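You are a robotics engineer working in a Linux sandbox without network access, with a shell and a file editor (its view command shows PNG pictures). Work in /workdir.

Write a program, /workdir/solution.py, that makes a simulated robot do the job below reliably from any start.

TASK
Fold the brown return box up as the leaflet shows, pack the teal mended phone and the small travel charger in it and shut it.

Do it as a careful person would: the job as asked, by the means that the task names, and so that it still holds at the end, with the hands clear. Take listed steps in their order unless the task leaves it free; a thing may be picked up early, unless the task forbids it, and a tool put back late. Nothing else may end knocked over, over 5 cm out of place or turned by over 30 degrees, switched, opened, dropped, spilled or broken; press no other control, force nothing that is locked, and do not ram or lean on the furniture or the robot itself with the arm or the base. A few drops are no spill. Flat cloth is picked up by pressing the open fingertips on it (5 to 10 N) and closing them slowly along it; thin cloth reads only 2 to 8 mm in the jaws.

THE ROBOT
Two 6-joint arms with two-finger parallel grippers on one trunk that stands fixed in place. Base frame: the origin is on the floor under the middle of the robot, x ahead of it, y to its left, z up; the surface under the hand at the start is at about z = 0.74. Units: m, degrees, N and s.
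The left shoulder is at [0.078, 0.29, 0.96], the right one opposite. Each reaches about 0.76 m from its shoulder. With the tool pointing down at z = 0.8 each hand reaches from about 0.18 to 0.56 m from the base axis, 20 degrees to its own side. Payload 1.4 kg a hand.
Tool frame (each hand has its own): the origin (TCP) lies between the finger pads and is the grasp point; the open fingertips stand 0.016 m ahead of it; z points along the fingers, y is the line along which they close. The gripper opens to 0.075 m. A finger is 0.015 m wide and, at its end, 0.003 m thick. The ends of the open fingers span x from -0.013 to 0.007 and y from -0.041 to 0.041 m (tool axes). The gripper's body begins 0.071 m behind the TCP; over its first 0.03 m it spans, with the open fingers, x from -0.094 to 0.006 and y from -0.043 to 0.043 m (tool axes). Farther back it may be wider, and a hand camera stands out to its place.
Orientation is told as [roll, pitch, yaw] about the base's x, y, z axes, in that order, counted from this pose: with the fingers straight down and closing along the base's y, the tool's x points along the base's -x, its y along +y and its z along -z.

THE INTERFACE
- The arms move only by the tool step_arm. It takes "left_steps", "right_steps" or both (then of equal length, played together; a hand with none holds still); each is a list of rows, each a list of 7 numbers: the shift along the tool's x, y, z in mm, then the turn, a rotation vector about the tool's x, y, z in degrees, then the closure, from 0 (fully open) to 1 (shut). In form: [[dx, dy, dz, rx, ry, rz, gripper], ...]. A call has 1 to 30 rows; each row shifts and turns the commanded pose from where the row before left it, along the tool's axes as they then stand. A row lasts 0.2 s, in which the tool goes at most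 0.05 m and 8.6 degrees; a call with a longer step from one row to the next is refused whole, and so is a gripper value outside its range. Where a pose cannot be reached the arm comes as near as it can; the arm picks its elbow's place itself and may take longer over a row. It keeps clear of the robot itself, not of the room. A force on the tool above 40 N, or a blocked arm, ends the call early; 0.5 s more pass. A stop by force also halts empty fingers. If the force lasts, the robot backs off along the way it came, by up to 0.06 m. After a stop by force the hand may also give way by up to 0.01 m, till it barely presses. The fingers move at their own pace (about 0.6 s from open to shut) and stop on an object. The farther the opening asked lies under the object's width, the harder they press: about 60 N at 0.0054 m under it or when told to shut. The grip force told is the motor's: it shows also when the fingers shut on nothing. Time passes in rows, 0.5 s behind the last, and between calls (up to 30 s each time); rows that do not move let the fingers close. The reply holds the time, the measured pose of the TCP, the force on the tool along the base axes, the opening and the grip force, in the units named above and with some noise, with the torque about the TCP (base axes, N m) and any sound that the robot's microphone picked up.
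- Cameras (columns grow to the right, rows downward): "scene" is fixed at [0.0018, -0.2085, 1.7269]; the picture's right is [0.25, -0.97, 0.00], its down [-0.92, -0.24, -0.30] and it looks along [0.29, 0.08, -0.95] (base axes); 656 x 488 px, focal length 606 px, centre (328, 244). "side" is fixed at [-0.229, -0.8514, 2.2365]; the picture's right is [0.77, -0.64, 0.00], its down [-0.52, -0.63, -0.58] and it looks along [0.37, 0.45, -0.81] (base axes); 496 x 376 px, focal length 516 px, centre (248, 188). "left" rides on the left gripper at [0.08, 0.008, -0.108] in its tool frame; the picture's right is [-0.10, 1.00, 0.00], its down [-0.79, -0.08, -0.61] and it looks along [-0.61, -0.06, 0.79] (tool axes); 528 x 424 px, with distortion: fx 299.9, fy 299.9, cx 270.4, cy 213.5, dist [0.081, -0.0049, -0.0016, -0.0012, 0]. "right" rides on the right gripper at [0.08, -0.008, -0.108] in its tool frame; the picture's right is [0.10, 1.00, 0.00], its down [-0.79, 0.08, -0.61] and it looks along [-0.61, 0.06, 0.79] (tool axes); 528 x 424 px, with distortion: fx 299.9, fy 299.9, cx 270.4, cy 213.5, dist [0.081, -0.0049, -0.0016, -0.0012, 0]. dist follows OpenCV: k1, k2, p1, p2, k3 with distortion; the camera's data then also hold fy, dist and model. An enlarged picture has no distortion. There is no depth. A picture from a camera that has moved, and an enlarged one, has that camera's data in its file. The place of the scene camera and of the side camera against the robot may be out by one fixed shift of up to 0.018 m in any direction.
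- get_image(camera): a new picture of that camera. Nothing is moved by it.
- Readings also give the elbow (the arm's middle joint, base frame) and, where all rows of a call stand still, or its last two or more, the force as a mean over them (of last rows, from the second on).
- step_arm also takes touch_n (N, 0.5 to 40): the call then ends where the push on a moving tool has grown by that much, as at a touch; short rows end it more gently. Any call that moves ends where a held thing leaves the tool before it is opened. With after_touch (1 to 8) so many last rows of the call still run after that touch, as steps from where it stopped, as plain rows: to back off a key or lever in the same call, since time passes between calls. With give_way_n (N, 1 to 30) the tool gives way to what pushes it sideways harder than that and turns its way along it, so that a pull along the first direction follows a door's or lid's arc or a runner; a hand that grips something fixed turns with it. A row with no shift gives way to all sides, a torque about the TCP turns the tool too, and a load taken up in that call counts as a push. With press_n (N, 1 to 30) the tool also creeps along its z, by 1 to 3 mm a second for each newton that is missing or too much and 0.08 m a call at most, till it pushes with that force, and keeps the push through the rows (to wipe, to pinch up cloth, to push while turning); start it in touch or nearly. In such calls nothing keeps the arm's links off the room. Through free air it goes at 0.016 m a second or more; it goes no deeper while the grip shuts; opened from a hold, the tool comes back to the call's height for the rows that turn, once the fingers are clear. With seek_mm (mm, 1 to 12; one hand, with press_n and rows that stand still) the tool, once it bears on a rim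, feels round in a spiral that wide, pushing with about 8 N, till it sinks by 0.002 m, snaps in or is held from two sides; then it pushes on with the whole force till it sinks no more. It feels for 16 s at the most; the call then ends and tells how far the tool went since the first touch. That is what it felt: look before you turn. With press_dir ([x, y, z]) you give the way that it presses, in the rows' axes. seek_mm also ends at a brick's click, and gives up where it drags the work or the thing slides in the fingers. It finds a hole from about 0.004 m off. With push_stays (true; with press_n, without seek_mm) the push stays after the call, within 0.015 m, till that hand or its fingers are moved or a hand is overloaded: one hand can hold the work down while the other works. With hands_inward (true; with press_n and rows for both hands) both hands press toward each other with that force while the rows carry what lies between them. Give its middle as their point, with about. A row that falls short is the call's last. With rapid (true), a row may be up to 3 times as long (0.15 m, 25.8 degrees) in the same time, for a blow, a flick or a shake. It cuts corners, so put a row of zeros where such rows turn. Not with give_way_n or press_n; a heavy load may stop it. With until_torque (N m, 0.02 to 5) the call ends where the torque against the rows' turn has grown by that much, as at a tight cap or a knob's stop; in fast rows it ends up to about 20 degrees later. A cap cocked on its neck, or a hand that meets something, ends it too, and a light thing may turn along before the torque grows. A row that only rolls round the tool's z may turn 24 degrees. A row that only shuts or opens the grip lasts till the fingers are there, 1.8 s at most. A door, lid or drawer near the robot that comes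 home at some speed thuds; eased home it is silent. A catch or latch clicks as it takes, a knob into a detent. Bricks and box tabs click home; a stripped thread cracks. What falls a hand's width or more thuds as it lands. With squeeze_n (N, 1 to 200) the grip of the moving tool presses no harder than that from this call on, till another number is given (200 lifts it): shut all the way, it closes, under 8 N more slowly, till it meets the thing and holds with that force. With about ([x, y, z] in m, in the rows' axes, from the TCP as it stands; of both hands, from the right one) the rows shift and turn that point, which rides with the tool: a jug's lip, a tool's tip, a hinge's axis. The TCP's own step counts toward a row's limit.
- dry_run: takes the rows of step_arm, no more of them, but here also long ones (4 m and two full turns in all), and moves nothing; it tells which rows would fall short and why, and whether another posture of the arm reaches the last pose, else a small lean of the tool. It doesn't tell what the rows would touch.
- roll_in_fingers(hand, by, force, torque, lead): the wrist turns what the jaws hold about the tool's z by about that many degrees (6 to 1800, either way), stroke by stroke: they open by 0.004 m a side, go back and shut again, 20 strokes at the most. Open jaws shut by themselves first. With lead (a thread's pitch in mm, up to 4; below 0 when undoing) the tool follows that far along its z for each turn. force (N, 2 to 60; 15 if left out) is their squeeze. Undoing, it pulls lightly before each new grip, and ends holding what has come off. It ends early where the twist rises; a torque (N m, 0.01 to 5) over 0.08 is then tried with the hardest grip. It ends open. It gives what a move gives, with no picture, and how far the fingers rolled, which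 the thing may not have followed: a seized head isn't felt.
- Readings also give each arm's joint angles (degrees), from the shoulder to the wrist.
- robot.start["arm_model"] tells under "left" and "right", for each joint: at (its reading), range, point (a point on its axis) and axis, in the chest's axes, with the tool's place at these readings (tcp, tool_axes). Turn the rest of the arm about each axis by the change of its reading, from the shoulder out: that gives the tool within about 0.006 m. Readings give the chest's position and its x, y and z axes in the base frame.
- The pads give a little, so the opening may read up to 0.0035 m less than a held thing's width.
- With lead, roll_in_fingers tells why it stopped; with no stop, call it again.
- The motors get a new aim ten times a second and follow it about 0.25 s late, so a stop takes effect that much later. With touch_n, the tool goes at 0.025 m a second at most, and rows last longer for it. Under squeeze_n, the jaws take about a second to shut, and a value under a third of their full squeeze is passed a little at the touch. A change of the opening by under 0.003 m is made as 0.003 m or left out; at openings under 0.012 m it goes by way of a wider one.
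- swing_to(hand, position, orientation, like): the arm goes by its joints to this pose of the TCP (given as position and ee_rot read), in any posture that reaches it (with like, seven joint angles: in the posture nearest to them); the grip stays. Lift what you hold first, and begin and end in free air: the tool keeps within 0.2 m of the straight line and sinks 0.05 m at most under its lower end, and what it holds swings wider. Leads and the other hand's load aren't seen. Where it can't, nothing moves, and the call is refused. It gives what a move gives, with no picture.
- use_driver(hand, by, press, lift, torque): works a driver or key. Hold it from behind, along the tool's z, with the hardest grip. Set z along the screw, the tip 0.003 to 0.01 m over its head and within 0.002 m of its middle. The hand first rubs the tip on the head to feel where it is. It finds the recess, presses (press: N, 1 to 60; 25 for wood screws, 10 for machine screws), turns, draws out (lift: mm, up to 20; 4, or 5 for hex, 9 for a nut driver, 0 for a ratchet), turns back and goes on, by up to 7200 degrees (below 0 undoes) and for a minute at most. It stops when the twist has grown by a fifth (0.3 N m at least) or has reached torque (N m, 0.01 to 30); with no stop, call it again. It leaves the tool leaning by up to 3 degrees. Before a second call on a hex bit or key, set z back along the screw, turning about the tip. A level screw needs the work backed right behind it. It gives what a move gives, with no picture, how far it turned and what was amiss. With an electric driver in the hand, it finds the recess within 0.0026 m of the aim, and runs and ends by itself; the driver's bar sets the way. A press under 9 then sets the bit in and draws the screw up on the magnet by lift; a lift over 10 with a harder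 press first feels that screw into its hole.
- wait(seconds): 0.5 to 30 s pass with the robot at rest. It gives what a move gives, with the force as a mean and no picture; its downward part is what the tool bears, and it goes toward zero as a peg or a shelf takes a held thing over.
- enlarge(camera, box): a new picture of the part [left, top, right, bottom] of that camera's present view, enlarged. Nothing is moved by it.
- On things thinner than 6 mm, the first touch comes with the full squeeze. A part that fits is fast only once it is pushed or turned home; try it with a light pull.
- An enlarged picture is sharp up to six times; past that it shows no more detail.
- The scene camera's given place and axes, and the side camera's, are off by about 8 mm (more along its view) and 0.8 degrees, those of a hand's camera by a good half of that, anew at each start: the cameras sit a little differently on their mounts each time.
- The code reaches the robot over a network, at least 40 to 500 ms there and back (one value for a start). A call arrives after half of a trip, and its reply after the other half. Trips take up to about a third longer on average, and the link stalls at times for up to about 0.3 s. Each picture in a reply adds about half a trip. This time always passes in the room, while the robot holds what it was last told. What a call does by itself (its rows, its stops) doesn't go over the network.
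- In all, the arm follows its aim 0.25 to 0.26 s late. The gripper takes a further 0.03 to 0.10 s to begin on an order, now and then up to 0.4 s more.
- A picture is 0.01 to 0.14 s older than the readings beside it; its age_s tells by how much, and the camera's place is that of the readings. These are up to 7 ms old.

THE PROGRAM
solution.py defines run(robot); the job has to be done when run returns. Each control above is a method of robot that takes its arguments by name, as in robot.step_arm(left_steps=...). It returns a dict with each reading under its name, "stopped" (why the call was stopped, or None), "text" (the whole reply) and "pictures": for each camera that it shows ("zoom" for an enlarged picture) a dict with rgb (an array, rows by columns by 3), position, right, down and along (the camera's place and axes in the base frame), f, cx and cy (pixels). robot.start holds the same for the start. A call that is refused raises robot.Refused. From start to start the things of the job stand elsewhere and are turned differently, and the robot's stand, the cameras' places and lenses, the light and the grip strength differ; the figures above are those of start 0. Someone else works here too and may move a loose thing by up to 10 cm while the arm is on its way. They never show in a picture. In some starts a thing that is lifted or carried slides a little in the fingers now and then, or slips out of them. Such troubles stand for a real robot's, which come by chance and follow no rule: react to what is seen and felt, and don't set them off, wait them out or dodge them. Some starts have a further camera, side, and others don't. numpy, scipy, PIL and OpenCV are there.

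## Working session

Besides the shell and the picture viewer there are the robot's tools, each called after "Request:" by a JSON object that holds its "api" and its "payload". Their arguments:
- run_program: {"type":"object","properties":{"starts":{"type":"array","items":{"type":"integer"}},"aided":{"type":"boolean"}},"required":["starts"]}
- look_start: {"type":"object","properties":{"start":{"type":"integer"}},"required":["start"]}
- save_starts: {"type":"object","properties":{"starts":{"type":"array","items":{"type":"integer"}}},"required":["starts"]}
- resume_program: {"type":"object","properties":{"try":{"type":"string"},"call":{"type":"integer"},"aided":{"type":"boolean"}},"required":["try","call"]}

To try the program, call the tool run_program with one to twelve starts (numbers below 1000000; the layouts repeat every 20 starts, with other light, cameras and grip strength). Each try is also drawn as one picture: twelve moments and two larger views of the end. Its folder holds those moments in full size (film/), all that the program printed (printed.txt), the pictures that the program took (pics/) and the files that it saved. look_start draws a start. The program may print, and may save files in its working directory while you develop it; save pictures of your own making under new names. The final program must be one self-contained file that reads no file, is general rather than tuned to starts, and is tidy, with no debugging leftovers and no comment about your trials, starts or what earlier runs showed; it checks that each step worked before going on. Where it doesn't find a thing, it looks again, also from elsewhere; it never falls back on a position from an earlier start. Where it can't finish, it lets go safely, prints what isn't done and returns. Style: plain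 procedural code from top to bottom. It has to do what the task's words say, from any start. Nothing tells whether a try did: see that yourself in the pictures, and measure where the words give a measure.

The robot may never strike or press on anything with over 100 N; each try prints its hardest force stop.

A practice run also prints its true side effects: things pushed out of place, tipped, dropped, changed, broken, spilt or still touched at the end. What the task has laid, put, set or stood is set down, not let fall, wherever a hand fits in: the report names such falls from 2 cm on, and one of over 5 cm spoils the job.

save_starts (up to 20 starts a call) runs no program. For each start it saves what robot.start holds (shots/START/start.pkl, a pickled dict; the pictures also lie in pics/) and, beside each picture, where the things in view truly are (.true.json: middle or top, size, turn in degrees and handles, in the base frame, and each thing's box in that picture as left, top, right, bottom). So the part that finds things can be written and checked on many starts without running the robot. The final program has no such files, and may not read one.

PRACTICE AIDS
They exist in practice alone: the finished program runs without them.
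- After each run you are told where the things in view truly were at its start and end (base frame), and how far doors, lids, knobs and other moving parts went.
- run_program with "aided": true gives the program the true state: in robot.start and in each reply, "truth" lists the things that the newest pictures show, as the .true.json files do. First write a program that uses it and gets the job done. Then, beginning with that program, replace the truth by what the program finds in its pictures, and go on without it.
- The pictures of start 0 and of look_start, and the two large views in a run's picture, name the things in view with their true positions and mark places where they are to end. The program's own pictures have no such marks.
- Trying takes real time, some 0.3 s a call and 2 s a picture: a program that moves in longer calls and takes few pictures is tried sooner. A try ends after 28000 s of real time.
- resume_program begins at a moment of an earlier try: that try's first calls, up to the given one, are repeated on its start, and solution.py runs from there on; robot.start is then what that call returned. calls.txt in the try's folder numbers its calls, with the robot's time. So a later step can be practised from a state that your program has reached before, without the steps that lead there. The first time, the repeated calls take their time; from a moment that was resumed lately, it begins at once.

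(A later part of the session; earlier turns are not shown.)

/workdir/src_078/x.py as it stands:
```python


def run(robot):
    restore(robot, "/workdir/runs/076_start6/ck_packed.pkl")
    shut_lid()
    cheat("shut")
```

```bash
cd /workdir && cat src/f_fold.py
```

```text
# ---------------------------------------------------------------- the steps of the leaflet

def slide_path(start, end, about):
    """Box poses from one to the other, turning about a point of the box."""
    turn = wrap(yaw_of(end) - yaw_of(start))
    a, b = carry(start, about), carry(end, about)
    n = int(max(abs(turn) / (4 * DEG), norm(b - a) / 0.008)) + 1
    return [frame(rz(yaw_of(start) + t * turn), a + t * (b - a)) @ frame(p=-np.asarray(about)) for t in np.linspace(0, 1, n + 1)]


def side_at_edge():
    return "left" if S["box"][1, 0] < 0 else "right"


def side_station(inside):
    """Where the blank lies along the board's left edge with one side jutting over it."""
    return station(-90, 0.38, inside) if S["edge"][:3, 0] @ S["box"][:3, 1] > 0 else station(90, 0.42, inside)


def drag_by_slot(goal):
    """Slide one fingertip over the card till it drops into a slot, and draw the flat blank along by it."""
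    width = 0.05
    sweep = [(-0.051, 0.006), (-0.051, 0.003)] + [(v, 0.001) for v in (-0.051, -0.051)] + [(v, 0) for v in np.linspace(-0.052, -0.064, 9)]
    way = slide_path(S["box"] @ frame(p=(0, -0.006, 0)), goal, (0, 0.04, 0))

    def plan(slot, camera, roll):
        R = tool((0, np.sin(roll), -np.cos(roll)), (camera, 0, 0))
        hold = frame(R, np.sign(roll) * np.array([0, np.cos(roll), np.sin(roll)]) * (width / 2 + 0.0012))
        return [S["box"] @ frame(p=(slot, v, z)) @ hold for v, z in sweep] + [B @ frame(p=(slot, -0.0556, -0.002)) @ hold for B in way]

    poses = best_of("left", (plan(slot, camera, roll * DEG) for roll in (8, -8, 15, -15, 22, -22) for slot in (0.045, -0.045) for camera in (1, -1)))
    come_to("left", poses[0], closure(width), within=0.001)
    pushes = [[(in_section(force), None)] for force in [(0, 0), (0, -1), (0, -2)] + [(-1.5, -2.5)] * 9]
    track("left", poses[1:len(sweep)], pushes, most=3)
    peek("slot", "left")
    S["box"] = goal
    follow("left", poses[len(sweep):], [[(-UP * 3.5, None)]] * len(way), rest=2)
    unpin("left")
    withdraw("left")


def fold_up(hand, name, R, along=0.0):
    """From under its edge, turn a side up and well past upright, since it springs back."""
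    angles = np.r_[np.arange(10, 147, 4), 146]
    H = crease(name)
    poses, normals = arc(H, R, angles, 0.0305, along)
    pushes = [[(n * 5 - H[:3, 0] * np.interp(a, (20, 50), (1.5, 0)), None)] for a, n in zip(angles, normals)]
    expect({name: 70})
    track(hand, poses, pushes)
    peek(name + " peak", hand)
    ease_off(hand, poses[-5:15:-1])
    go(hand, drawn_back(tip(hand), 0.05), pace=0.008)
    peek("done", hand)


def raise_first_side():
    name = side_at_edge() + " side"
    H = crease(name)
    out = heading(H[:3, 0])
    pin("right", carry(H, (-0.07, 0, CARD / 2)), leans_of("right", out + 180, (40, 48, 55)))
    R = leaning(out, 50, out + 90)
    table = [touching(R, carry(H, (r, 0, -CARD / 2 - 0.006)), -UP) for r in (0.054, 0.048, 0.042, 0.037, 0.033, 0.031)]
    come_to("left", shifted(table[0], UP * 0.004), 1.0)
    follow("left", [shifted(table[0], UP * 0.001)] + table, [[(-UP * 0.5 - H[:3, 0] * f, None)] for f in (0, 0, 0.5, 1, 1, 2, 2)], rest=1)
    peek("under", "left")
    fold_up("left", name, R)
    unpin("right")
    for hand in HANDS:
        withdraw(hand)


def wall_holds():
    """Ways to hold the walls that stand by their faces, in the box's axes."""
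    for side, s in SIDES.items():
        name = side + " side"
        if S["angles"][name] > 45:
            point = carry(placed(name, np.eye(4)), (s * 0.1035, -0.005, 0))
            for lean in {max(S["angles"][name], 72), max(S["angles"][name], 84)}:
                down = -(flat_crease(name) @ frame(ry(-lean * DEG)))[:3, 0]
                for camera, aside in ((1, 0), (-1, 0), (-1, 18), (1, 18))[:3 if S["angles"]["back"] > 20 else 4]:
                    yield frame(rx(-camera * aside * DEG) @ tool(down, (0, camera, 0)), point)
    if S["angles"]["inner"] > 75:
        for way in (0, 180):
            for aside in (0, 15, 30):
                yield frame(leaning(way, aside, way), (0, -0.0581, 0.02))


def slide_box(goal, width=0.032):
    """Take the box by a standing wall and slide it toward the goal, as far as one hold allows."""
    way = slide_path(S["box"], goal, (0, 0, 0))
    options = []
    for hand in HANDS:
        for hold in wall_holds():
            poses = [drawn_back(way[0] @ hold, 0.035)] + [B @ hold for B in way]
            slacks = np.minimum.accumulate([slack(hand, T) for T in poses])
            count = (slacks > 5).sum()
            if count > 2:
                options.append((count, min(slacks[count - 1], 25), hand, poses[:count]))
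    for _, _, hand, poses in sorted(options, key=lambda o: o[:2], reverse=True):
        if is_clear(hand, poses):
            break
    else:
        raise GiveUp("no hand can take hold of the box")
    come_to(hand, poses[0], closure(width), 0.15)
    go(hand, poses[1], pace=0.012, within=0.0015)
    set_grip(hand, 1.0, rows=5, squeeze_n=25)
    S["box"] = way[len(poses) - 2]
    follow(hand, [shifted(T, UP * 0.007) for T in poses[1:]] + line(shifted(poses[-1], UP * 0.007), poses[-1], 0.003), rest=2)
    set_grip(hand, closure(width - 0.005), rows=3, squeeze_n=200)
    go(hand, drawn_back(tip(hand), 0.04), pace=0.012)
    withdraw(hand)


def is_at(goal, within, turn):
    off = inv(goal) @ S["box"]
    return norm(off[:2, 3]) < within and abs(yaw_of(off)) < turn * DEG


def bring_box(goal, within=0.008, turn=4):
    until("move the box", lambda: is_at(goal, within, turn), lambda: slide_box(goal), 5)


def station(yaw, x, inside):
    """A pose of the box by the board's left edge: its turn from the edge, its x, and how far in its middle lies."""
    return shifted(S["edge"] @ frame(rz(yaw * DEG), (x - 0.4, -inside, 0)), UP * CARD / 2)


def tip_up(point, R):
    """Press what juts over the board's edge down to the table, so that the blank's other end rises."""
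    T = touching(R, point, -UP)
    come_to("left", shifted(T, UP * 0.005), 1.0)
    follow("left", [shifted(T, -UP * z) for z in (-0.002, 0, 0.002, 0.004, 0.006, 0.007)], [[(-UP * f, None)] for f in (0, 0, 1, 2, 3, 4)], rest=2)


def slip_under(name, R, radius):
    """With the panel's edge held up, bring the right hand's fingertips under it and set them on the board."""
    H = crease(name)
    way = [touching(R, carry(H, (r, 0, -CARD / 2 + z)), -UP) for r, z in ((radius + 0.03, 0.004), (radius, 0.003), (radius, -0.001))]
    come_to("right", way[0], 1.0)
    go("right", way[1], pace=0.006)
    follow("right", [way[2]] * 2, [[(-UP * f, None)] for f in (2, 4)], rest=1)


def raise_second_side():
    first = side_at_edge() + " side"
    name = "left side" if first == "right side" else "right side"
    H = crease(name)
    out = heading(H[:3, 0])
    tip_up(carry(crease(first), (-0.009, 0, CARD / 2)), leaning(out + 180, 5, out - 90))
    peek("tipped", "left")
    R = leaning(out, 50, out - 90)
    slip_under(name, R, 0.031)
    peek("under", "right")
    unpin("left")
    pin("left", carry(H, (-0.075, 0, CARD / 2)), leans_of("left", out + 180, (25, 35)))
    peek("pinned", "left", "right")
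    fold_up("right", name, R)
    unpin("left")
    for hand in HANDS:
        withdraw(hand)


def fold_ear(side, end):
    """Sweep an ear round into the box with one finger, and pinch it against its side with the other, since it springs back."""
    name, wall = f"{side} {end} ear", side + " side"
    peak = 168 if end == "back" else 152
    angles = np.r_[np.arange(min(S["angles"][name], 50) - 16, peak - 2, 6), peak, peak, peak]
    widths = np.interp(angles, (0, 70, 105, 150, 168), (0.014, 0.05, 0.05, 0.028, 0.0105))
    out, rear = crease(wall)[:3, 0], heading(S["box"][:3, 1])
    hinges = [crease(name, angles={wall: np.interp(a, (0, 40), (S["angles"][wall], 80))}) for a in angles]
    normals = [(H @ frame(ry(-a * DEG)))[:3, 2] for H, a in zip(hinges, angles)]

    def plan(lean, turn):
        poses = []
        for H, angle, width in zip(hinges, angles, widths):
            R = rot(np.cross(UP, out) * np.interp(angle, (30, 100), (lean, min(lean, 8))) * DEG)
            R = R @ leaning(rear, 32 if end == "back" else 20, rear + turn)
            radius = np.interp(angle, (40, 100), (0.037, 0.033))
            (T,), _ = arc(H, R, [angle], radius, -np.sign(H[2, 1]) * 0.002, np.interp(angle, (120, 168), (0.012, 0)))
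            poses.append(shifted(T, R[:, 1] * np.sign(R[:, 1] @ out) * (width / 2 + 0.0012)))
        return [shifted(poses[0], normals[0] * (-0.014, -0.014, 0))] + poses

    start, *poses = best_of("left", (plan(lean, turn) for lean in (18, 10, 2, -6) for turn in (0, 15)))
    come_to("left", start, closure(widths[0]), 0.075, 0.003)
    peek(name + " start", "left", "right")
    pushes = [[(n * np.interp(a, (-5, 15, 130, 165), (0, 2, 2, 0)), None)] for a, n in zip(angles, normals)]
    expect({name: 0.54 * peak}, (name,), (wall,))
    track("left", poses, pushes, most=3, grips=[closure(w) for w in widths], behind=0.01)
    peek(name + " peak", "left")
    back = np.nonzero(angles > 0.54 * peak - 12)[0][-4::-1]
    follow("left", [poses[i] for i in back], grip=[closure(w) for w in widths[back]])
    go("left", above(tip("left"), 0.06), pace=0.01)


def open_ears():
    return [(side, end) for end, least in (("back", 82), ("front", 76)) for side in SIDES if S["angles"][f"{side} {end} ear"] < least]


def fold_ears():
    ears = open_ears()
    for end, v in (("back", -82), ("front", -125)):
        sides = [side for side in SIDES if (side, end) in ears]
        if sides:
            pin("right", spot(0, v, 1.4), leans_of("right", heading(-S["box"][:3, 1]), (48, 55)), 20)
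            for side in sides:
                fold_ear(side, end)
            withdraw("left")
            unpin("right")
    withdraw("right")


def side_hold(name, angle, lean=35, along=0.027):
    """The left hand's pose when it holds a side at this angle, leaning toward the lid."""
    P = crease(name) @ frame(ry(-angle * DEG))
    back = S["box"][:3, 1]
    fingers = -P[:3, 0] * np.cos(lean * DEG) - back * np.sin(lean * DEG)
    return frame(tool(fingers, back), P[:3, 3] + P[:3, 0] * 0.019 + back * along)


def hold_upright(name, leans):
    """Take a side between the left hand's fingers and hold it upright."""
    angles = np.linspace(max(S["angles"][name], 74), 91, 5)
    poses = best_of("left", ([drawn_back(side_hold(name, angles[0], lean), 0.04)] + [side_hold(name, a, lean) for a in angles] for lean in leans))
    come_to("left", poses[0], closure(0.03))
    go("left", poses[1], pace=0.012, within=0.0015)
    set_grip("left", 1.0, rows=5, squeeze_n=40)
    follow("left", poses[2:], rest=2)
    settle("left")
    S["held"] = poses[-1]


def let_go():
    """Take the load off the left hand, open it and draw it back."""
    ease_off("left", [tip("left")] * 3)
    set_grip("left", closure(0.026))
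    go("left", drawn_back(tip("left"), 0.045), pace=0.012)


def on_inner_wall(front, top, inner, radius):
    """A point (v, z in mm) of the inner wall at these crease angles, and the normal of the wall's inner face."""
    angles = np.cumsum([front, top, inner]) * DEG
    point = np.array([-61.6, 0]) + np.array([39.1, 7, radius]) @ np.c_[-np.cos(angles), np.sin(angles)]
    return point, np.array([np.sin(angles[2]), np.cos(angles[2])])


def at_front(point, lean, offset=0.0, along=-30):
    """The right hand's pose, leaning outward, with the spot between its fingertips offset (mm) from this point."""
    out = heading(-S["box"][:3, 1])
    R = rot(np.cross(UP, toward(out)) * lean * DEG) @ leaning(out - 90, S["aside"], out - 90)
    across = S["box"][:3, :3] @ (0, np.cos(lean * DEG), np.sin(lean * DEG))
    return frame(R, spot(along, *point) + across * offset / 1000)


def in_section(vector):
    return S["box"][:3, :3] @ (0, *vector)


def lift_by_side(pitch):
    """With the left hand on a side, tilt the box so that its front (pitch below 0) or its lid comes off the board."""
    pivot = frame(S["box"][:3, :3], spot(0, -150 * np.sign(pitch)))
    go("left", pivot @ frame(rx(pitch * DEG)) @ inv(pivot) @ S["held"], pace=0.005, within=0.002)


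def bear_down(force=12):
    way = line(tip("left"), S["held"], 0.005)
    follow("left", way + way[-1:] * 4, [[(-UP * f, None)] for f in np.r_[np.zeros(len(way)), np.arange(1, 5) * force / 4]], rest=1)


def astride(keys, counts):
    """The right hand's way with its inner fingertip on the inner wall and the other outside the front wall.
    Each key holds the three crease angles, the tip's radius (mm), and the hand's lean and opening (mm)."""
    rows = np.vstack([keys[:1]] + [np.linspace(a, b, n + 1)[1:] for a, b, n in zip(keys, keys[1:], counts)])
    poses, pushes = [], []
    for *state, radius, lean, width in rows:
        point, normal = on_inner_wall(*state, radius)
        poses.append(at_front(point - normal * 2.2, lean, -width / 2 - 1))
        pushes.append([(in_section(normal) * 2.4, at_front(point - normal * 2.2, lean)[:3, 3])])
    return poses, pushes, [closure(row[5] / 1000) for row in rows]


def raise_front():
    """Push the front wall up against the held side's edge, and bend its top in over the ears."""
    S["aside"] = 15
    while S["aside"] < 30 and slack("right", at_front((-53, 20), 0)) < 18:
        S["aside"] += 7.5
    lift_by_side(-5)
    low = 2 + 5 * np.sin(S["aside"] * DEG)
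    come_to("right", at_front((-170, low + 2), 52), 1.0)
    go("right", at_front((-130, low), 52), pace=0.006)
    peek("under", "right")
    bear_down()
    poses, pushes, grips = astride([(8, 0, 0, 22, 52, 0), (48, 5, 5, 20, 50, 0), (80, 6, 5, 19, 42, 44), (90, 6, 5, 19, 38, 44)], (9, 8, 3))
    track("right", poses, pushes, grips=grips, most=4)
    ckpt("upright")
    S["box"] = shifted(S["box"], S["box"][:3, 1] * ((tip("left") - S["held"])[:3, 3] @ S["box"][:3, 1]))
    poses, pushes, _ = astride([(91, 6, 5, 19, 38, 44), (91, 16, 12, 19, 33, 44), (91, 58, 12, 19, 14, 44), (90, 72, 13, 19, 11, 44)], (3, 9, 3))
    S["push"] = turn_by_force("right", poses, pushes, 3.5, 14)


def roll_front():
    """Press the wall's top down over the ears, and squeeze the inner wall against the outer one."""
    poses, pushes, _ = astride([(90, 72, 13, 19, 11, 44), (90, 84, 14, 20, 10, 44)], (3,))
    turn_by_force("right", poses, pushes, S["push"], 18)
    ease_off("left", [tip("left")] * 2)
    go("left", shifted(tip("left"), -S["box"][:3, 0] * 0.012), pace=0.01)
    go("left", drawn_back(tip("left"), 0.06))
    peek("capped", "right")
    way = line(tip("right"), at_front((-58.1, 12), 0), 0.003)
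    track("right", way, [[(-UP * 4, None)]] * len(way), most=4)
    peek("sloped", "right")
    ease_off("right", [tip("right")] * 2)
    for force in (14, 40):
        set_grip("right", 1.0, rows=8, squeeze_n=force)
        if S["right"]["width"] < 0.0105:
            break
    else:
        raise GiveUp("the inner wall does not go down")
    if force > 14:
        set_grip("right", closure(0.013), rows=4, squeeze_n=14)
        set_grip("right", 1.0, rows=6, squeeze_n=14)
    peek("squeezed", "right")


def press_tabs_home():
    """While the right hand keeps the double wall shut, the left presses on its top till the tabs click into the slots."""
    held = tip("right")
    along = unit(np.cross(held[:3, 1], UP))
    along *= np.sign(along @ S["box"][:3, 0])
    middle = held[:3, 3] + along * ((S["box"][:3, 3] - held[:3, 3]) @ along)
    inward = np.cross(UP, along)
    for off in (0.0, -0.0025, 0.0025):
        ridge = np.r_[(middle + along * 0.052 + inward * off)[:2], BOARD_Z + 0.0415]
        T = touching(leaning(heading(along) + 75, 45, heading(along) + 180), ridge, -UP)
        go("left", above(shifted(tip("left"), inward * 0.03), 0.09))
        travel("left", above(shifted(T, inward * 0.05), 0.09), grip=1.0)
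        go("left", shifted(T, UP * 0.008), pace=0.015, within=0.0015)
        follow("left", line(tip("left"), T, 0.003) + [T] * 3, [[(-UP * f, None)] for f in np.linspace(0, 8, len(line(tip("left"), T, 0.003)) + 3)], rest=1)
        for hand, force in (("left", 16), ("left", 24), ("right", 7), ("left", 29), ("right", 13), ("left", 33), ("right", 18)):
            if tip("left")[2, 3] < T[2, 3] - 0.013:
                break
            follow(hand, [T if hand == "left" else held] * 2, [[(-UP * force, None)]] * 2, rest=1)
            peek(f"press {hand} {force}", "left", "right")
        ease_off("right", [held] * 2)
        unpin("left")
        if S["clicks"] >= 2:
            return


def push_side(name, along=0.044):
    """Push a side upright from outside with the left hand's shut fingers."""
    H = crease(name)
    back = heading(S["box"][:3, 1])
    sense = np.sign(H[:3, 1] @ S["box"][:3, 1])
    angles = np.r_[np.arange(50, 93, 6), 92, 92]
    poses = best_of("left", (arc(H, leaning(back, lean, camera), angles, 0.029, sense * along, 0.012)[0]
                             for lean in (44, 36) for camera in (back, back + 20, back + 45)))
    aside = S["box"][:3, 1] * 0.03
    go("left", above(shifted(tip("left"), aside), 0.075))
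    travel("left", above(shifted(poses[0], aside), 0.075), grip=1.0)
    go("left", above(poses[0], 0.05), poses[0], pace=0.02, within=0.003)
    follow("left", poses, [[(-H[:3, 0] * np.interp(a, (65, 80, 92), (0, 4, 3)), None)] for a in angles], rest=2)


def fold_front():
    S["clicks"] = 0
    expect({}, ("front", "top", "inner"), *((f"{side} {part}",) for side in SIDES for part in ("side", "front ear")))
    hold_upright("right side", (35, 30))
    raise_front()
    peek("raised", "right")
    let_go()
    push_side("left side")
    peek("pushed", "right")
    ckpt("pushed")
    roll_front()
    ckpt("squeezed")
    press_tabs_home()
    locked = {"front": 90, "top": 89, "inner": 91, "left side": 89, "right side": 89, "left front ear": 90, "right front ear": 90}
    S["angles"].update(locked)
    if S["clicks"]:
        S["caught"], S["touched"] = set(locked), []
    withdraw("left")
    release_front()
```

```bash
cd /workdir && cat src/g_lid.py src/i_run.py src/c_box.py src/x.py
```

```text
def take_front(height=20):
    """Take the finished front wall between the right hand's fingers."""
    hold, = best_of("right", ([S["box"] @ frame(leaning(180, aside, 180), (along, -0.0581, height / 1000))]
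                              for along in (0, 0.03, -0.03) for aside in (15, 25, 35, 0)), 12)
    come_to("right", hold, closure(0.026))
    set_grip("right", 1.0, rows=5, squeeze_n=30)
    return inv(S["box"]) @ hold


def release_front():
    ease_off("right", [tip("right")] * 2)
    set_grip("right", closure(0.022), squeeze_n=200)
    withdraw("right")


def raise_back():
    """Tilt the tray so that the left hand gets under the lid's end, and swing the back wall upright with the lid on it."""
    hold = take_front()
    pivot = S["box"] @ frame(p=(0, -0.063, 0))
    go("right", pivot @ frame(rx(6 * DEG)) @ inv(pivot) @ S["box"] @ hold, pace=0.004, within=0.002)
    H = crease("back")
    out = heading(H[:3, 0])
    angles, radii = np.r_[np.arange(2, 105, 3), 104], np.r_[np.linspace(0.172, 0.14, 20), [0.14] * 16]
    start, *poses = best_of("left", ([touching(R, carry(H, (0.205, 0, 0.001)), -UP)] + arc(H, R, angles, radii)[0]
                                     for R in leans_of("left", out, (52, 45))))
    come_to("left", start, 1.0)
    go("left", poses[0], pace=0.008)
    follow("right", [S["box"] @ hold] * 3, [[(-UP * 4, None)]] * 3)
    expect({"back": 40}, ("back", "lid"))
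    follow("left", poses[1:], rest=2)
    peek("back up", "left", "right")
    follow("left", poses[:11:-1])
    go("left", drawn_back(tip("left"), 0.06))
    release_front()
    withdraw("left")


def crease_flat(name, folder, along, radius, turns, peak=178):
    """Rock the box onto its lid, so that a wing or the flap comes down on one hand's fingertips, and fold that flat."""
    pinner, sense = ("right", 1) if folder == "left" else ("left", -1)
    H = crease(name, angles={**S["angles"], "back": 0, "lid": 0})
    along *= np.sign(H[:3, 1] @ S["box"][:3, 1])
    angles = np.r_[np.linspace(10, peak, 28), peak, peak]
    out = heading(H[:3, 0])

    def plan(R):
        under = touching(R, carry(H, (radius - 0.001, along, -CARD / 2)), -UP)
        return [shifted(drawn_back(under, 0.03), H[:3, 0] * 0.01), under] + arc(H, R, angles, radius, along)[0]

    start, under, *poses = best_of(folder, (plan(leaning(out + off, 50, out + off + sense * camera)) for off in turns for camera in (90, 65)))
    normals = arc(H, np.eye(3), angles, radius)[1]
    come_to(folder, start, 1.0, 0.14, 0.004)
    go(folder, under, pace=0.012, within=0.0015)

    def rocking(R):
        panels = [crease("back") @ frame(ry(-angle * DEG)) for angle in np.linspace(S["angles"]["back"] + 14, 0, 16)]
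        return [touching(R, carry(P, (0.094, 0, CARD / 2)), -P[:3, 2]) for P in panels]

    rock = best_of(pinner, map(rocking, leans_of(pinner, out + 180, (30, 38))))
    come_to(pinner, rock[0], 1.0, 0.14)
    forces = np.r_[np.zeros(len(rock) - 3), np.linspace(1, 20, 8)]
    follow(pinner, rock + rock[-1:] * 5, [[(-UP * f, None)] for f in forces], rest=2)
    peek("rocked", folder, pinner)
    expect({name: 76 if name == "flap" else 91}, ("back", "lid"), (name,))
    track(folder, poses, [[(n * 5, None)] for n in normals])
    peek(name + " peak", folder)
    ease_off(folder, poses[-5:10:-1])
    go(folder, drawn_back(tip(folder), 0.06), pace=0.01)
    unpin(pinner)
    follow(pinner, rock[-5::-1])
    for hand in (pinner, folder):
        withdraw(hand)
    rock_back()


def rock_back():
    """The box may stay on its lid: ease the tray down onto the board with a hand astride its front wall."""
    hand = "right" if abs(yaw_of(S["box"])) < 45 * DEG else "left"
    hinge = S["box"] @ frame(p=(0, 0.0616, 0))
    ridge = [carry(hinge @ frame(rx(-tilt * DEG)), (0, -0.12, 0.04)) - UP * 0.014 for tilt in np.linspace(S["angles"]["back"], 0, 14)]
    leans = [S["box"][:3, :3] @ leaning(way, aside, way) for aside in (15, 0, 30) for way in (180, 0)]
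    poses = best_of(hand, ([frame(R, point) for point in ridge] for R in leans))
    come_to(hand, poses[0], closure(0.05), 0.16, 0.004)
    follow(hand, poses[1:], grip=[closure(w) for w in np.linspace(0.05, 0.03, 13)], rest=1)
    withdraw(hand)


def on_corner(back, lid, lean, width, depth):
    """The left hand's pose astride the lid's front corner, with its rear fingertip this far down the lid's outer face."""
    P = placed("lid", angles={"back": back, "lid": lid})
    rear = heading(S["box"][:3, 1])
    R = leaning(rear, lean, rear + 90) @ ry(-np.interp(lean, (-30, 50), (22, 10)) * DEG)
    return frame(R, carry(P, (0.01, 0.215 - depth, -CARD / 2 - 0.0005)) - R[:, 1] * np.sign(R[:, 1] @ S["box"][:3, 1]) * width / 2)


def lid_way(keys, counts):
    """Each key holds the back wall's and the lid's crease angles, the hand's lean, its opening and depth (mm), and its push."""
    rows = np.vstack([keys[:1]] + [np.linspace(a, b, n + 1)[1:] for a, b, n in zip(keys, keys[1:], counts)])
    return ([on_corner(*row[:3], *row[3:5] / 1000) for row in rows], [[(in_section(row[5:]), None)] for row in rows],
            [closure(row[3] / 1000) for row in rows])


def lid_station():
    edge = S["edge"][1, 3]
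    return lying(0.35, max(min(edge - 0.07, 0.11), edge - 0.215), -6 * DEG)


def shut_lid():
    """Swing the lid over with the left hand astride its corner; the front finger bends the flap in behind the front wall."""
    take_front(26)
    poses, pushes, grips = lid_way([(30, 3, 52, 50, 14, 0, 0), (42, 5, 52, 50, 14, 0, 0), (70, 8, 52, 46, 14, -1.3, 0.5),
                                    (86, 10, 50, 40, 18, -2, -1), (89, 17, 42, 35, 22, -1.5, -3)], (3, 7, 5, 4))
    come_to("left", drawn_back(poses[0], 0.03), closure(0.05), 0.16)
    expect({"back": 88, "lid": 92, "flap": 86}, ("back", "lid"))
    track("left", poses, pushes, grips=grips, most=3)
    release_front()
    poses, pushes, grips = lid_way([(89, 17, 42, 35, 22, -1.5, -3), (89, 40, 0, 35, 22, -1, -2.5), (89, 58, -19, 22, 22, 0, -2.5),
                                    (88, 80, -38, 22, 22, 0.5, -2.5), (88, 84, -25, 32, 22, 0, -3), (88, 87, -5, 32, 22, 0, -5),
                                    (90, 90, 10, 32, 22, -1, -8), (90, 90, 10, 32, 22, -1, -14)], (9, 6, 6, 3, 3, 3, 3))
    track("left", poses[1:], pushes[1:], grips=grips[1:], most=3)
    T = tip("left")
    ease_off("left", [shifted(T, UP * z) for z in (0.001, 0.001, 0.002, 0.003)])
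    go("left", shifted(T, UP * 0.03), pace=0.006)
    peek("let go", "left")
    withdraw("left")


# ---------------------------------------------------------------- the job

def bent(name, least):
    return lambda: S["angles"][name] >= least


def first_side():
    goal = side_station(0.075)
    until("lay the blank by the board's edge", lambda: is_by_edge(goal), lambda: drag_by_slot(goal), 4)
    raise_first_side()


def is_by_edge(goal):
    off = inv(goal) @ S["box"]
    return abs(off[0, 3]) < 0.024 and abs(off[1, 3]) < 0.035 and abs(yaw_of(off)) < 13 * DEG


def second_side():
    bring_box(side_station(0.045))
    raise_second_side()


def front_station():
    return station(0, 0.385, max(0.072, S["edge"][1, 3] - 0.17))


def ears():
    bring_box(front_station(), 0.02, 8)
    fold_ears()


def front():
    bring_box(front_station(), 0.015, 5)
    fold_front()


def back():
    bring_box(station(0, 0.345, max(0.175, S["edge"][1, 3] - 0.14)), 0.015, 6)
    raise_back()


def flap():
    bring_box(station(0, 0.345, max(0.18, S["edge"][1, 3] - 0.14)), 0.02, 10)
    crease_flat("flap", "left", 0, 0.023, (0, -12, -24), 143)


def wing(side):
    bring_box(station(86, 0.455, max(0.13, S["edge"][1, 3] - 0.14)), 0.018, 8)
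    if side == "left":
        crease_flat("left wing", "right", 0.008, 0.022, (0, 12, 24), 174)
    else:
        crease_flat("right wing", "left", 0.008, 0.022, (0, 12, -12), 174)


def packing(name):
    bring_box(lid_station(), 0.02, 8)
    pack(name)
    S[name] = locate(name)


def lid():
    bring_box(lid_station(), 0.02, 8)
    shut_lid()


STEPS = [
    ("first", lambda: max(S["angles"]["left side"], S["angles"]["right side"]) > 52, first_side),
    ("second", lambda: min(S["angles"]["left side"], S["angles"]["right side"]) > 52, second_side),
    ("ears", lambda: not open_ears(), ears),
    ("front", bent("front", 84), front),
    ("back", bent("back", 25), back),
    ("flap", bent("flap", 55), flap),
    ("left wing", bent("left wing", 70), lambda: wing("left")),
    ("right wing", bent("right wing", 70), lambda: wing("right")),
    ("phone", lambda: "phone" in S and is_packed("phone"), lambda: packing("phone")),
    ("charger", lambda: "charger" in S and is_packed("charger"), lambda: packing("charger")),
    ("lid", bent("lid", 80), lid)]


def job(first=None, last=None, tries=2):
    names = [s[0] for s in STEPS]
    try:
        for what, done, step in STEPS[names.index(first) if first else 0:names.index(last) + 1 if last else None]:
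            until(what, done, step, tries if what != "front" else 1)
            ckpt(what.replace(" ", "_"))
    except Unfinished as trouble:
        print("NOT DONE:", trouble)


# ---------------------------------------------------------------- the folding box

# Each panel's parent, the middle of its crease (mm) and the way in which it lies from there.
CREASES = {"front": ("base", (0, -61.6), (0, -1)), "top": ("front", (0, -100.7), (0, -1)), "inner": ("top", (0, -107.7), (0, -1)),
           "back": ("base", (0, 61.6), (0, 1)), "lid": ("back", (0, 100.5), (0, 1)), "flap": ("lid", (0, 213.6), (0, 1))}
SIDES = {"left": -1, "right": 1}
for side, s in SIDES.items():
    CREASES[side + " side"] = ("base", (s * 81.5, 0), (s, 0))
    CREASES[side + " front ear"] = (side + " side", (s * 101.9, -58.1), (0, -1))
    CREASES[side + " back ear"] = (side + " side", (s * 101.9, 58.1), (0, 1))
    CREASES[side + " wing"] = ("lid", (s * 77, 160), (s, 0))


def flat_crease(name):
    _, middle, way = CREASES[name]
    return frame(rz(np.arctan2(way[1], way[0])), (middle[0] / 1000, middle[1] / 1000, 0))


def placed(name, box=None, angles=None):
    """The move that takes a panel from the flat blank's axes to where it is in the room."""
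    box, angles = S["box"] if box is None else box, S["angles"] if angles is None else angles
    if name == "base":
        return box
    return crease(name, box, angles) @ frame(ry(-angles[name] * DEG)) @ inv(flat_crease(name))


def crease(name, box=None, angles=None):
    """A crease's frame: x where its panel would lie unfolded, y along it, z toward the inside of the box."""
    return placed(CREASES[name][0], box, angles) @ flat_crease(name)


def spot(u, v, z=0.0):
    return carry(S["box"], np.array([u, v, z]) / 1000)


def heading(v):
    return np.arctan2(v[1], v[0]) / DEG


def run(robot):
    restore(robot, "/workdir/runs/093_start6/ck_cal.pkl")
    S["quiet"] = 1; H = crease(side_at_edge() + " side")
    out = heading(H[:3, 0])
    for hand, way, tilt, step in (("right", out + 180, 48, 0.7), ("right", out + 180, 35, 0.7), ("right", out + 180, 48, 3), ("left", out, 45, 1), ("left", out, 25, 1.5), ("left", out, 0, 2)):
        R = leans_of(hand, way, (tilt,))[0]
        T = touching(R, spot(0, -85, 1.4), -UP)
        try:
            if hand == "left" and tilt == 45: swing("right", park("right"))
            swing(hand, shifted(T, UP * 0.04))
            go(hand, shifted(T, UP * 0.008), grip=1.0, within=0.002)
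            follow(hand, [T] * 6, [[(-UP * f, None)] for f in (0, 0, 2, 4, 6, 8)], rest=1)
            base, unit_load, seen = S[hand]["aim"], give(hand, S[hand]["q"], -UP), ""
            for more in np.arange(step, 36, step):
                aim = base + unit_load * more
                D = inv(forward(hand, S[hand]["q"])) @ forward(hand, aim)
                plan = f"F{8 + more:.0f} gap {norm(D[:3, 3]) * 1000:.0f} turn {norm(rotvec(D[:3, :3])) / DEG:.0f} {(aim - S[hand]['q']) / DEG}"
                send({hand: [aim] * 2})
                seen = plan + f" Fz {S['reply'][hand + '_wrist_force'][2]}"
        except GiveUp as e:
            print(hand, tilt, "last ok", seen, "\n     failed", plan, str(e)[18:60])
        go(hand, shifted(tip(hand), UP * 0.03))
```

```bash
cd /workdir && cat src/h_things.py src/dev.py src/e_cal.py
```

```text
# ---------------------------------------------------------------- the phone and the charger

SIZES = {"phone": np.array([0.112, 0.046, 0.017]), "charger": np.array([0.045, 0.032, 0.023])}     # the charger without its prongs
BERTHS = {"phone": 0.0225, "charger": -0.025}       # where each lies in the box, toward the lid from its middle
BITES = {"phone": 0.004, "charger": 0.012}           # how high above their undersides the fingertips take them


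def blobs(name, picture):
    """Patches on the table that look like the thing, as (misfit, pose on the board)."""
    rgb = np.log(cv2.GaussianBlur(picture["rgb"].astype(np.float32), (0, 0), 0.7) + 6)
    image = rgb[..., 1] - rgb[..., 0] if name == "phone" else rgb.min(2)
    image[picture["hidden"]] = np.nan
    size = SIZES[name]
    xs, ys = np.arange(0.1, 0.8, 0.001), np.arange(-0.55, 0.5, 0.001)
    view = from_above(picture, image, xs, ys, BOARD_Z + 0.7 * size[2])
    if not np.isfinite(view).any():
        return
    if name == "phone":
        levels, tidying = np.nanpercentile(view, 80) + np.array([0.035, 0.06, 0.1, 0.17, 0.3]), cv2.MORPH_CLOSE
    else:
        levels, tidying = np.arange(3.9, 5.5, 0.12), cv2.MORPH_OPEN
    for level in levels:
        mask = cv2.morphologyEx(np.uint8(view > level), tidying, np.ones((9, 9), np.uint8))
        for contour in cv2.findContours(mask, cv2.RETR_LIST, cv2.CHAIN_APPROX_SIMPLE)[0]:
            (column, row), sides, angle = cv2.minAreaRect(contour)
            off = np.abs(np.sort(sides)[::-1] - size[:2] * 1000 - 2)
            filled = cv2.contourArea(cv2.convexHull(contour) if name == "phone" else contour) / (sides[0] * sides[1] + 1)
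            if off.max() < 16 and filled > 0.75 and cv2.contourArea(contour, True) < 0:
                yaw = (90 - angle if sides[0] > sides[1] else -angle) * DEG
                pose = frame(rz(yaw), (xs[0] + row / 1000, ys[0] + column / 1000, BOARD_Z))
                ring = sample(view, cv2.boxPoints(((column, row), (sides[0] + 18, sides[1] + 18), angle))[None])
                core = sample(view, cv2.boxPoints(((column, row), (sides[0] - 14, sides[1] - 14), angle))[None])
                contrast = np.nanmin(core) - np.nanmax(ring) if name == "charger" and np.isfinite(ring).any() else 1
                yield off.sum() / 20 + 3 * (1 - filled) - min(contrast, 1), pose


def find_thing(name, picture):
    found = sorted(blobs(name, picture), key=lambda pair: pair[0])
    if name == "charger" and "phone" in S:
        found = [pair for pair in found if (np.abs(inv(S["phone"]) @ pair[1])[:2, 3] > SIZES["phone"][:2] / 2).any()]
    S["dbg"] = found
    if found and found[0][0] < 0.45:
        pose = found[0][1]
        return shifted(pose, UP * CARD * (np.abs(inv(S["box"]) @ pose)[:2, 3] < (0.08, 0.06)).all())


def locate(name):
    """Look for a thing with the scene camera, and from above with the right hand where that fails."""
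    for x, y in ((0.42, -0.17), (0.38, 0.1)):
        pose = find_thing(name, look_closely(corners((-260, 260), (-240, 240), (0,)) + (x, y, BOARD_Z)))
        if pose is not None:
            return pose
    for x, y in ((0.32, -0.25), (0.48, -0.25), (0.46, -0.05), (0.32, 0.0)):
        travel("right", viewpoint("right", np.array([x, y, BOARD_Z]), leaning(180, 10, 180), 0.34), grip=0.0)
        pose = find_thing(name, look("right"))
        if pose is not None:
            return pose
    raise GiveUp(f"the {name} is not to be seen")


def berth(name):
    return S["box"] @ frame(p=(0, BERTHS[name], CARD / 2))


def is_packed(name):
    off = inv(berth(name)) @ S[name]
    return (np.abs(off[:2, 3]) < (0.013, 0.007)).all() and abs(off[1, 0]) < np.sin(12 * DEG)


def carrying_plans(name):
    """Ways to take a thing across its width and set it in its berth: over it, on it, before the box, over the berth, in it."""
    for tilt in (0, 12, -10, 24, 33):
        for ends in ((0, 0), (180, 0), (0, 180), (180, 180)):
            hold = frame(leaning(0, tilt, 0), (0, 0, BITES[name] + 0.005 * abs(np.sin(tilt * DEG))))
            take, put = (T @ frame(rz(end * DEG)) @ hold for T, end in zip((S[name], berth(name)), ends))
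            before = shifted(put, S["box"][:3, 1] * (-0.075 - SIZES[name][1] / 2 - BERTHS[name]))
            yield [shifted(take, UP * 0.075), take, shifted(before, UP * 0.028), shifted(put, UP * 0.047), put]


def take(name):
    """Close in on a thing, watching it through the hand camera, and grip it; returns the rest of the way."""
    width = SIZES[name][1]
    for height in (0.06, 0.03) * 3:
        plan = best_of("right", carrying_plans(name), 12)
        over = shifted(plan[1], UP * height)
        if height > 0.05:
            come_to("right", over, 0.0, 0.1, 0.004)
        else:
            travel("right", over)
        last, picture = S[name], look("right")
        keep(f"{S['robot'].n}_{name}", picture)
        S[name] = find_thing(name, picture)
        if S[name] is None:
            raise GiveUp(f"the {name} is gone")
        print(name, height, (S[name] - last)[:3, 3] * 1000, S["dbg"][0][0])
        if height < 0.05 and norm((S[name] - last)[:2, 3]) < 0.01:
            break
    plan = best_of("right", carrying_plans(name), 12)
    travel("right", shifted(plan[1], UP * 0.025), grip=closure(width + 0.02))
    go("right", plan[1], pace=0.01, within=0.002)
    set_grip("right", 1.0, rows=6, squeeze_n=35)
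    print("width", S["right"]["width"])
    if not 0.6 * width < S["right"]["width"] < width + 0.004:
        set_grip("right", 0.0, squeeze_n=200)
        raise GiveUp(f"the {name} is not in the fingers")
    return plan[2:]


def pack(name):
    S[name] = locate(name)
    before, over, put = take(name)
    go("right", shifted(tip("right"), UP * 0.03), pace=0.012)
    travel("right", before)
    go("right", frame(before[:3, :3], (*before[:2, 3], over[2, 3])), pace=0.012, within=0.0015)
    peek("held", "right")
    go("right", over, pace=0.012, within=0.0015)
    go("right", shifted(put, UP * 0.005), pace=0.01, within=0.0015)
    follow("right", [shifted(put, UP * z) for z in (0.003, 0.001, 0, 0)], [[(-UP * f, None)] for f in (0, 1, 2, 2)], rest=2)
    peek("down", "right")
    set_grip("right", closure(S["right"]["width"] + 0.006), squeeze_n=200)
    go("right", drawn_back(tip("right"), 0.05), pace=0.01)
    withdraw("right")


# ---------------------------------------------------------------- development only
import pickle, time, os
np.set_printoptions(suppress=True, precision=1, linewidth=200)


class Counted:
    def __init__(self, robot, n=0):
        self.robot, self.n, self.start, self.Refused, self.last = robot, n, robot.start, robot.Refused, robot.start

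    def __getattr__(self, name):
        def call(**kw):
            self.n += 1
            self.last = getattr(self.robot, name)(**kw)
            for l in self.last["text"].splitlines():
                if "heard" in l: print("   >>", self.n, l)
            return self.last
        return call


def ckpt(name):
    pickle.dump(({k: v for k, v in S.items() if k != "robot"}, S["robot"].n), open(f"ck_{name}.pkl", "wb"))
    open("ck.txt", "a").write(f"{name} {S['robot'].n}\n")


def restore(robot, path):
    state, n = pickle.load(open(path, "rb"))
    S.clear(); S.update(state); S["robot"] = Counted(robot, n)


def truth():
    return {t["name"].replace("brown return box", "").strip() or "box": t for t in S["robot"].last.get("truth", [])}


def tell(label="", *hands):
    t = truth()
    s = label
    for k, v in t.items():
        pass
    for h in hands:
        s += f" {h[0]}{np.int32(np.round(inbox_(tip(h)[:3, 3])))} w{S[h]['width'] * 1000:.0f} Fz{S['reply'][h + '_wrist_force'][2]:.0f}"
    if "box" in t: s += " " + box_off(t)
    s += " | " + ", ".join(f"{abbr(short(k))} {v['now']:.0f}" for k, v in sorted(t.items()) if "now" in v and abs(v["now"]) > 2.9 and not any(w in k for w in S.get("mute", ["back ear"])))
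    snd = {k: v for k, v in S["reply"].items() if "sound" in k or "hear" in k}
    print(s, snd or "")


def keep(name, picture):
    pickle.dump((picture, truth(), {k: S[k] for k in ("box", "angles", "gauge") if k in S}), open(f"p_{name}.pkl", "wb"))
    cv2.imwrite(f"p_{name}.png", picture["rgb"][..., ::-1])


def snap(name, r=0.15, c=None):
    c = S["box"][:3, 3] if c is None else c
    keep(name, look_closely(c + corners((-r * 700, r * 700), (-r * 700, r * 700), (0, 40))))


def short(k):
    return {"front wall": "front", "wall top": "top", "inner wall": "inner", "back wall": "back", "lid flap": "flap"}.get(k, k.replace("lid wing", "wing"))


def cheat(name="seen"):
    """Follow the box by the truth (aided runs only)."""
    p = look_closely(spot(0, 30) + corners((-190, 190), (-190, 190), (0, 40)))
    t = truth()
    if "box" in t:
        T = lying(*t["box"]["centre"][:2], t["box"]["yaw"] * DEG)
        if "gauge" not in S: S["gauge"] = S["box"] @ inv(T)
        S["box"] = S["gauge"] @ T
    for k, v in t.items():
        if "now" in v: S["angles"][short(k)] = v["now"]
    if name:
        keep(f"{S['robot'].n:04d}_" + name.replace(" ", "_"), p); tell(f"{S['robot'].n} {name}:")


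def peek(label, *hands):
    if not any(w in label for w in S.get("peeks", [])): return
    p = look(hands[0])
    t = truth()
    keep(f"{S['robot'].n}_" + label.replace(" ", "_"), p)
    tell(label, *hands)




def inbox_(p):
    return carry(inv(S["box"]), p) * 1000


def trace(hand, T):
    p = look(S["trace"] if S["trace"] in HANDS else hand)
    keep(f"{S['robot'].n}_tr", p)
    t = truth()
    print(f"w{S[hand]['width'] * 1000:.0f}", inbox_(tip(hand)[:3, 3]), inbox_(tip(hand)[:3, 3]) - inbox_(T[:3, 3]), "F", inbox_(np.array(S["reply"][hand + "_wrist_force"]) / 1000 + S["box"][:3, 3]),
          box_off(t), ", ".join(f"{short(k).replace('left ', 'L').replace('right ', 'R')} {v['now']:.0f}" for k, v in t.items() if "now" in v and abs(v["now"]) > 2.9 and any(w in k for w in S.get("watch", [""]))))


def model_force(hand):
    q = S[hand]["q"]; T = true_tip(hand, q)
    J = np.array([np.r_[(true_tip(hand, q + e * 1e-5) - T)[:3, 3], rotvec(true_tip(hand, q + e * 1e-5)[:3, :3] @ T[:3, :3].T)] for e in np.eye(6)]) / 1e-5
    return inbox_(np.linalg.solve(J, STIFFNESS * (S[hand]["aim"] - q))[:3] / 1000 + S["box"][:3, 3])


def extra():
    return [l for l in S["reply"]["text"].splitlines() if not l.startswith(("left", "right", "chest", "time"))]


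def abbr(k):
    return k.replace("left ", "L").replace("right ", "R").replace(" ear", "E").replace("front", "fr").replace("back", "bk")


def report(pictures, state, match, seen):
    t = truth()
    n = S["robot"].n
    line = f"{n} {S.get('what')}: m{match * 100:.0f}/{seen * 100:.0f} at {state['x']:.0f},{state['y']:.0f},{state['yaw']:.0f}"
    if "box" in t and "gauge" in S:
        T = S["gauge"] @ lying(*t["box"]["centre"][:2], t["box"]["yaw"] * DEG)
        line += f" err {state['x'] - T[0, 3] * 1000:.0f},{state['y'] - T[1, 3] * 1000:.0f},{wrap(state['yaw'] * DEG - yaw_of(T)) / DEG:.0f}"
        if t["box"]["tilt"]: line += f" TILT {t['box']['tilt']}"
    now = {short(k): v["now"] for k, v in t.items() if "now" in v}
    old = S.get("before", state)
    for k in CREASES:
        off = k in now and abs(now[k] - state[k]) > 4
        if off or abs(state[k] - old[k]) > 6:
            line += f" {abbr(k)} {state[k]:.0f}" + (f"({now[k]:.0f}{'!' * off})" if k in now else "")
    print(line)
    for i, p in enumerate(pictures):
        name = f"{n:04d}_{i}_" + re.sub(r"\W", "_", str(S.get("what")))[:12]
        p = {k: v for k, v in p.items() if k not in ("card", "flutes", "unsure")}
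        pickle.dump((p, t, dict({k: S[k] for k in ("box", "angles", "gauge", "touched", "caught", "before") if k in S}, state=state)), open(f"p_{name}.pkl", "wb"))
        cv2.imwrite(f"p_{name}.png", p["rgb"][..., ::-1])


def gauge():
    look_at_blank()
    t = truth()
    if "box" in t: S["gauge"] = S["box"] @ inv(lying(*t["box"]["centre"][:2], t["box"]["yaw"] * DEG))


def box_off(t):
    if "box" not in t or "gauge" not in S: return ""
    D = inv(S["box"]) @ S["gauge"] @ lying(*t["box"]["centre"][:2], t["box"]["yaw"] * DEG)
    return f"box{D[0, 3] * 1000:+.0f}{D[1, 3] * 1000:+.0f}{yaw_of(D) / DEG:+.0f}t{t['box']['tilt']}"


# ---------------------------------------------------------------- getting one's bearings

# Views of the blank for a hand camera: the hand's pitch, roll and turn (degrees), and the distance.
SURVEY = [(5, 0, 0, .36), (0, 0, 60, .3), (25, 25, 50, .26), (30, 0, 0, .2), (25, -25, -50, .26), (0, 0, -60, .28), (0, 0, 0, .22)]


def look_at_blank():
    return look_closely(carry(S["box"], np.c_[OUTLINE * 1.1, 0 * OUTLINE[:, 0]]))


def find_blank():
    for _ in range(3):
        S["scene"] = look("scene")
        _, S["box"] = search_blank(S["scene"])
        S["spells"].append(S["box"])
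        if use_view(look_at_blank()):
            return calibrate()
        S["spells"].pop()
    raise Unfinished("the flat box is not to be seen")


def blank_has_stayed():
    fit = fit_blank(look_at_blank(), S["box"])
    if fit is None:
        return False
    moved = inv(S["scene_views"][-1]["seen"]) @ fit[0]
    shift = S["scene_views"][-1]["pose"][:3, :3] @ (fit[0] - S["scene_views"][-1]["seen"])[:3, 3]
    sight = unit(S["box"][:3, 3] - S["scene"]["pose"][:3, 3])
    return norm(np.cross(shift, sight)) < 0.002 and abs(yaw_of(moved)) < 1 * DEG


def survey(hand):
    middle = carry(S["box"], (0, 0.02, 0))
    way = np.arctan2(*(middle - ARM_FOOT[hand])[1::-1])
    for i, (pitch, roll, turn, distance) in enumerate(SURVEY):
        turns = (rz(way) @ ry(-(pitch + more) * DEG) @ rx(roll * DEG) @ POINT_DOWN @ rz(turn * DEG) for more in range(0, 40, 5))
        T = next((T for T in (viewpoint(hand, middle, R, distance) for R in turns) if slack(hand, T) > 3), None)
        if T is not None:
            a, b = S[hand]["aim"], joints_for(hand, T)
            send({hand: list(np.linspace(a, b, int(np.abs(b - a).max() / (6 * DEG)) + 2)[1:]) + [b] * 2})
            if use_view(look(hand)) and len(S[hand]["views"]) == 1:
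                calibrate()
    go(hand, shifted(tip(hand), UP * 0.08), park(hand))


def get_bearings():
    """Find the blank and the board's edge, and calibrate both arms on views of the blank."""
    S.update(spells=[], scene_views=[], errors=np.zeros(42), angles=dict.fromkeys(CREASES, 0.0), touched=[], caught=set())
    for hand in HANDS:
        swing(hand, park(hand))
    find_blank()
    for hand in HANDS:
        for _ in range(3):
            S[hand]["views"] = []
            survey(hand)
            if blank_has_stayed() and len(S[hand]["views"]) > 3:
                break
            print("   again", hand, len(S[hand]["views"]))
            S[hand]["views"] = []
            find_blank()
        else:
            raise Unfinished(f"the {hand} hand's camera does not show the box")
    r = calibrate()
    S["calibrated"] = True
    S["edge"] = find_edge(S["scene"])
    print("cal", round(np.sqrt((r ** 2).mean()), 2), round(np.abs(r).max(), 1), [(len(S[h]["views"]), len(S[h]["apexes"])) for h in HANDS], "edge", S["edge"][1, 3].round(3), round(yaw_of(S["edge"]) / DEG))
```

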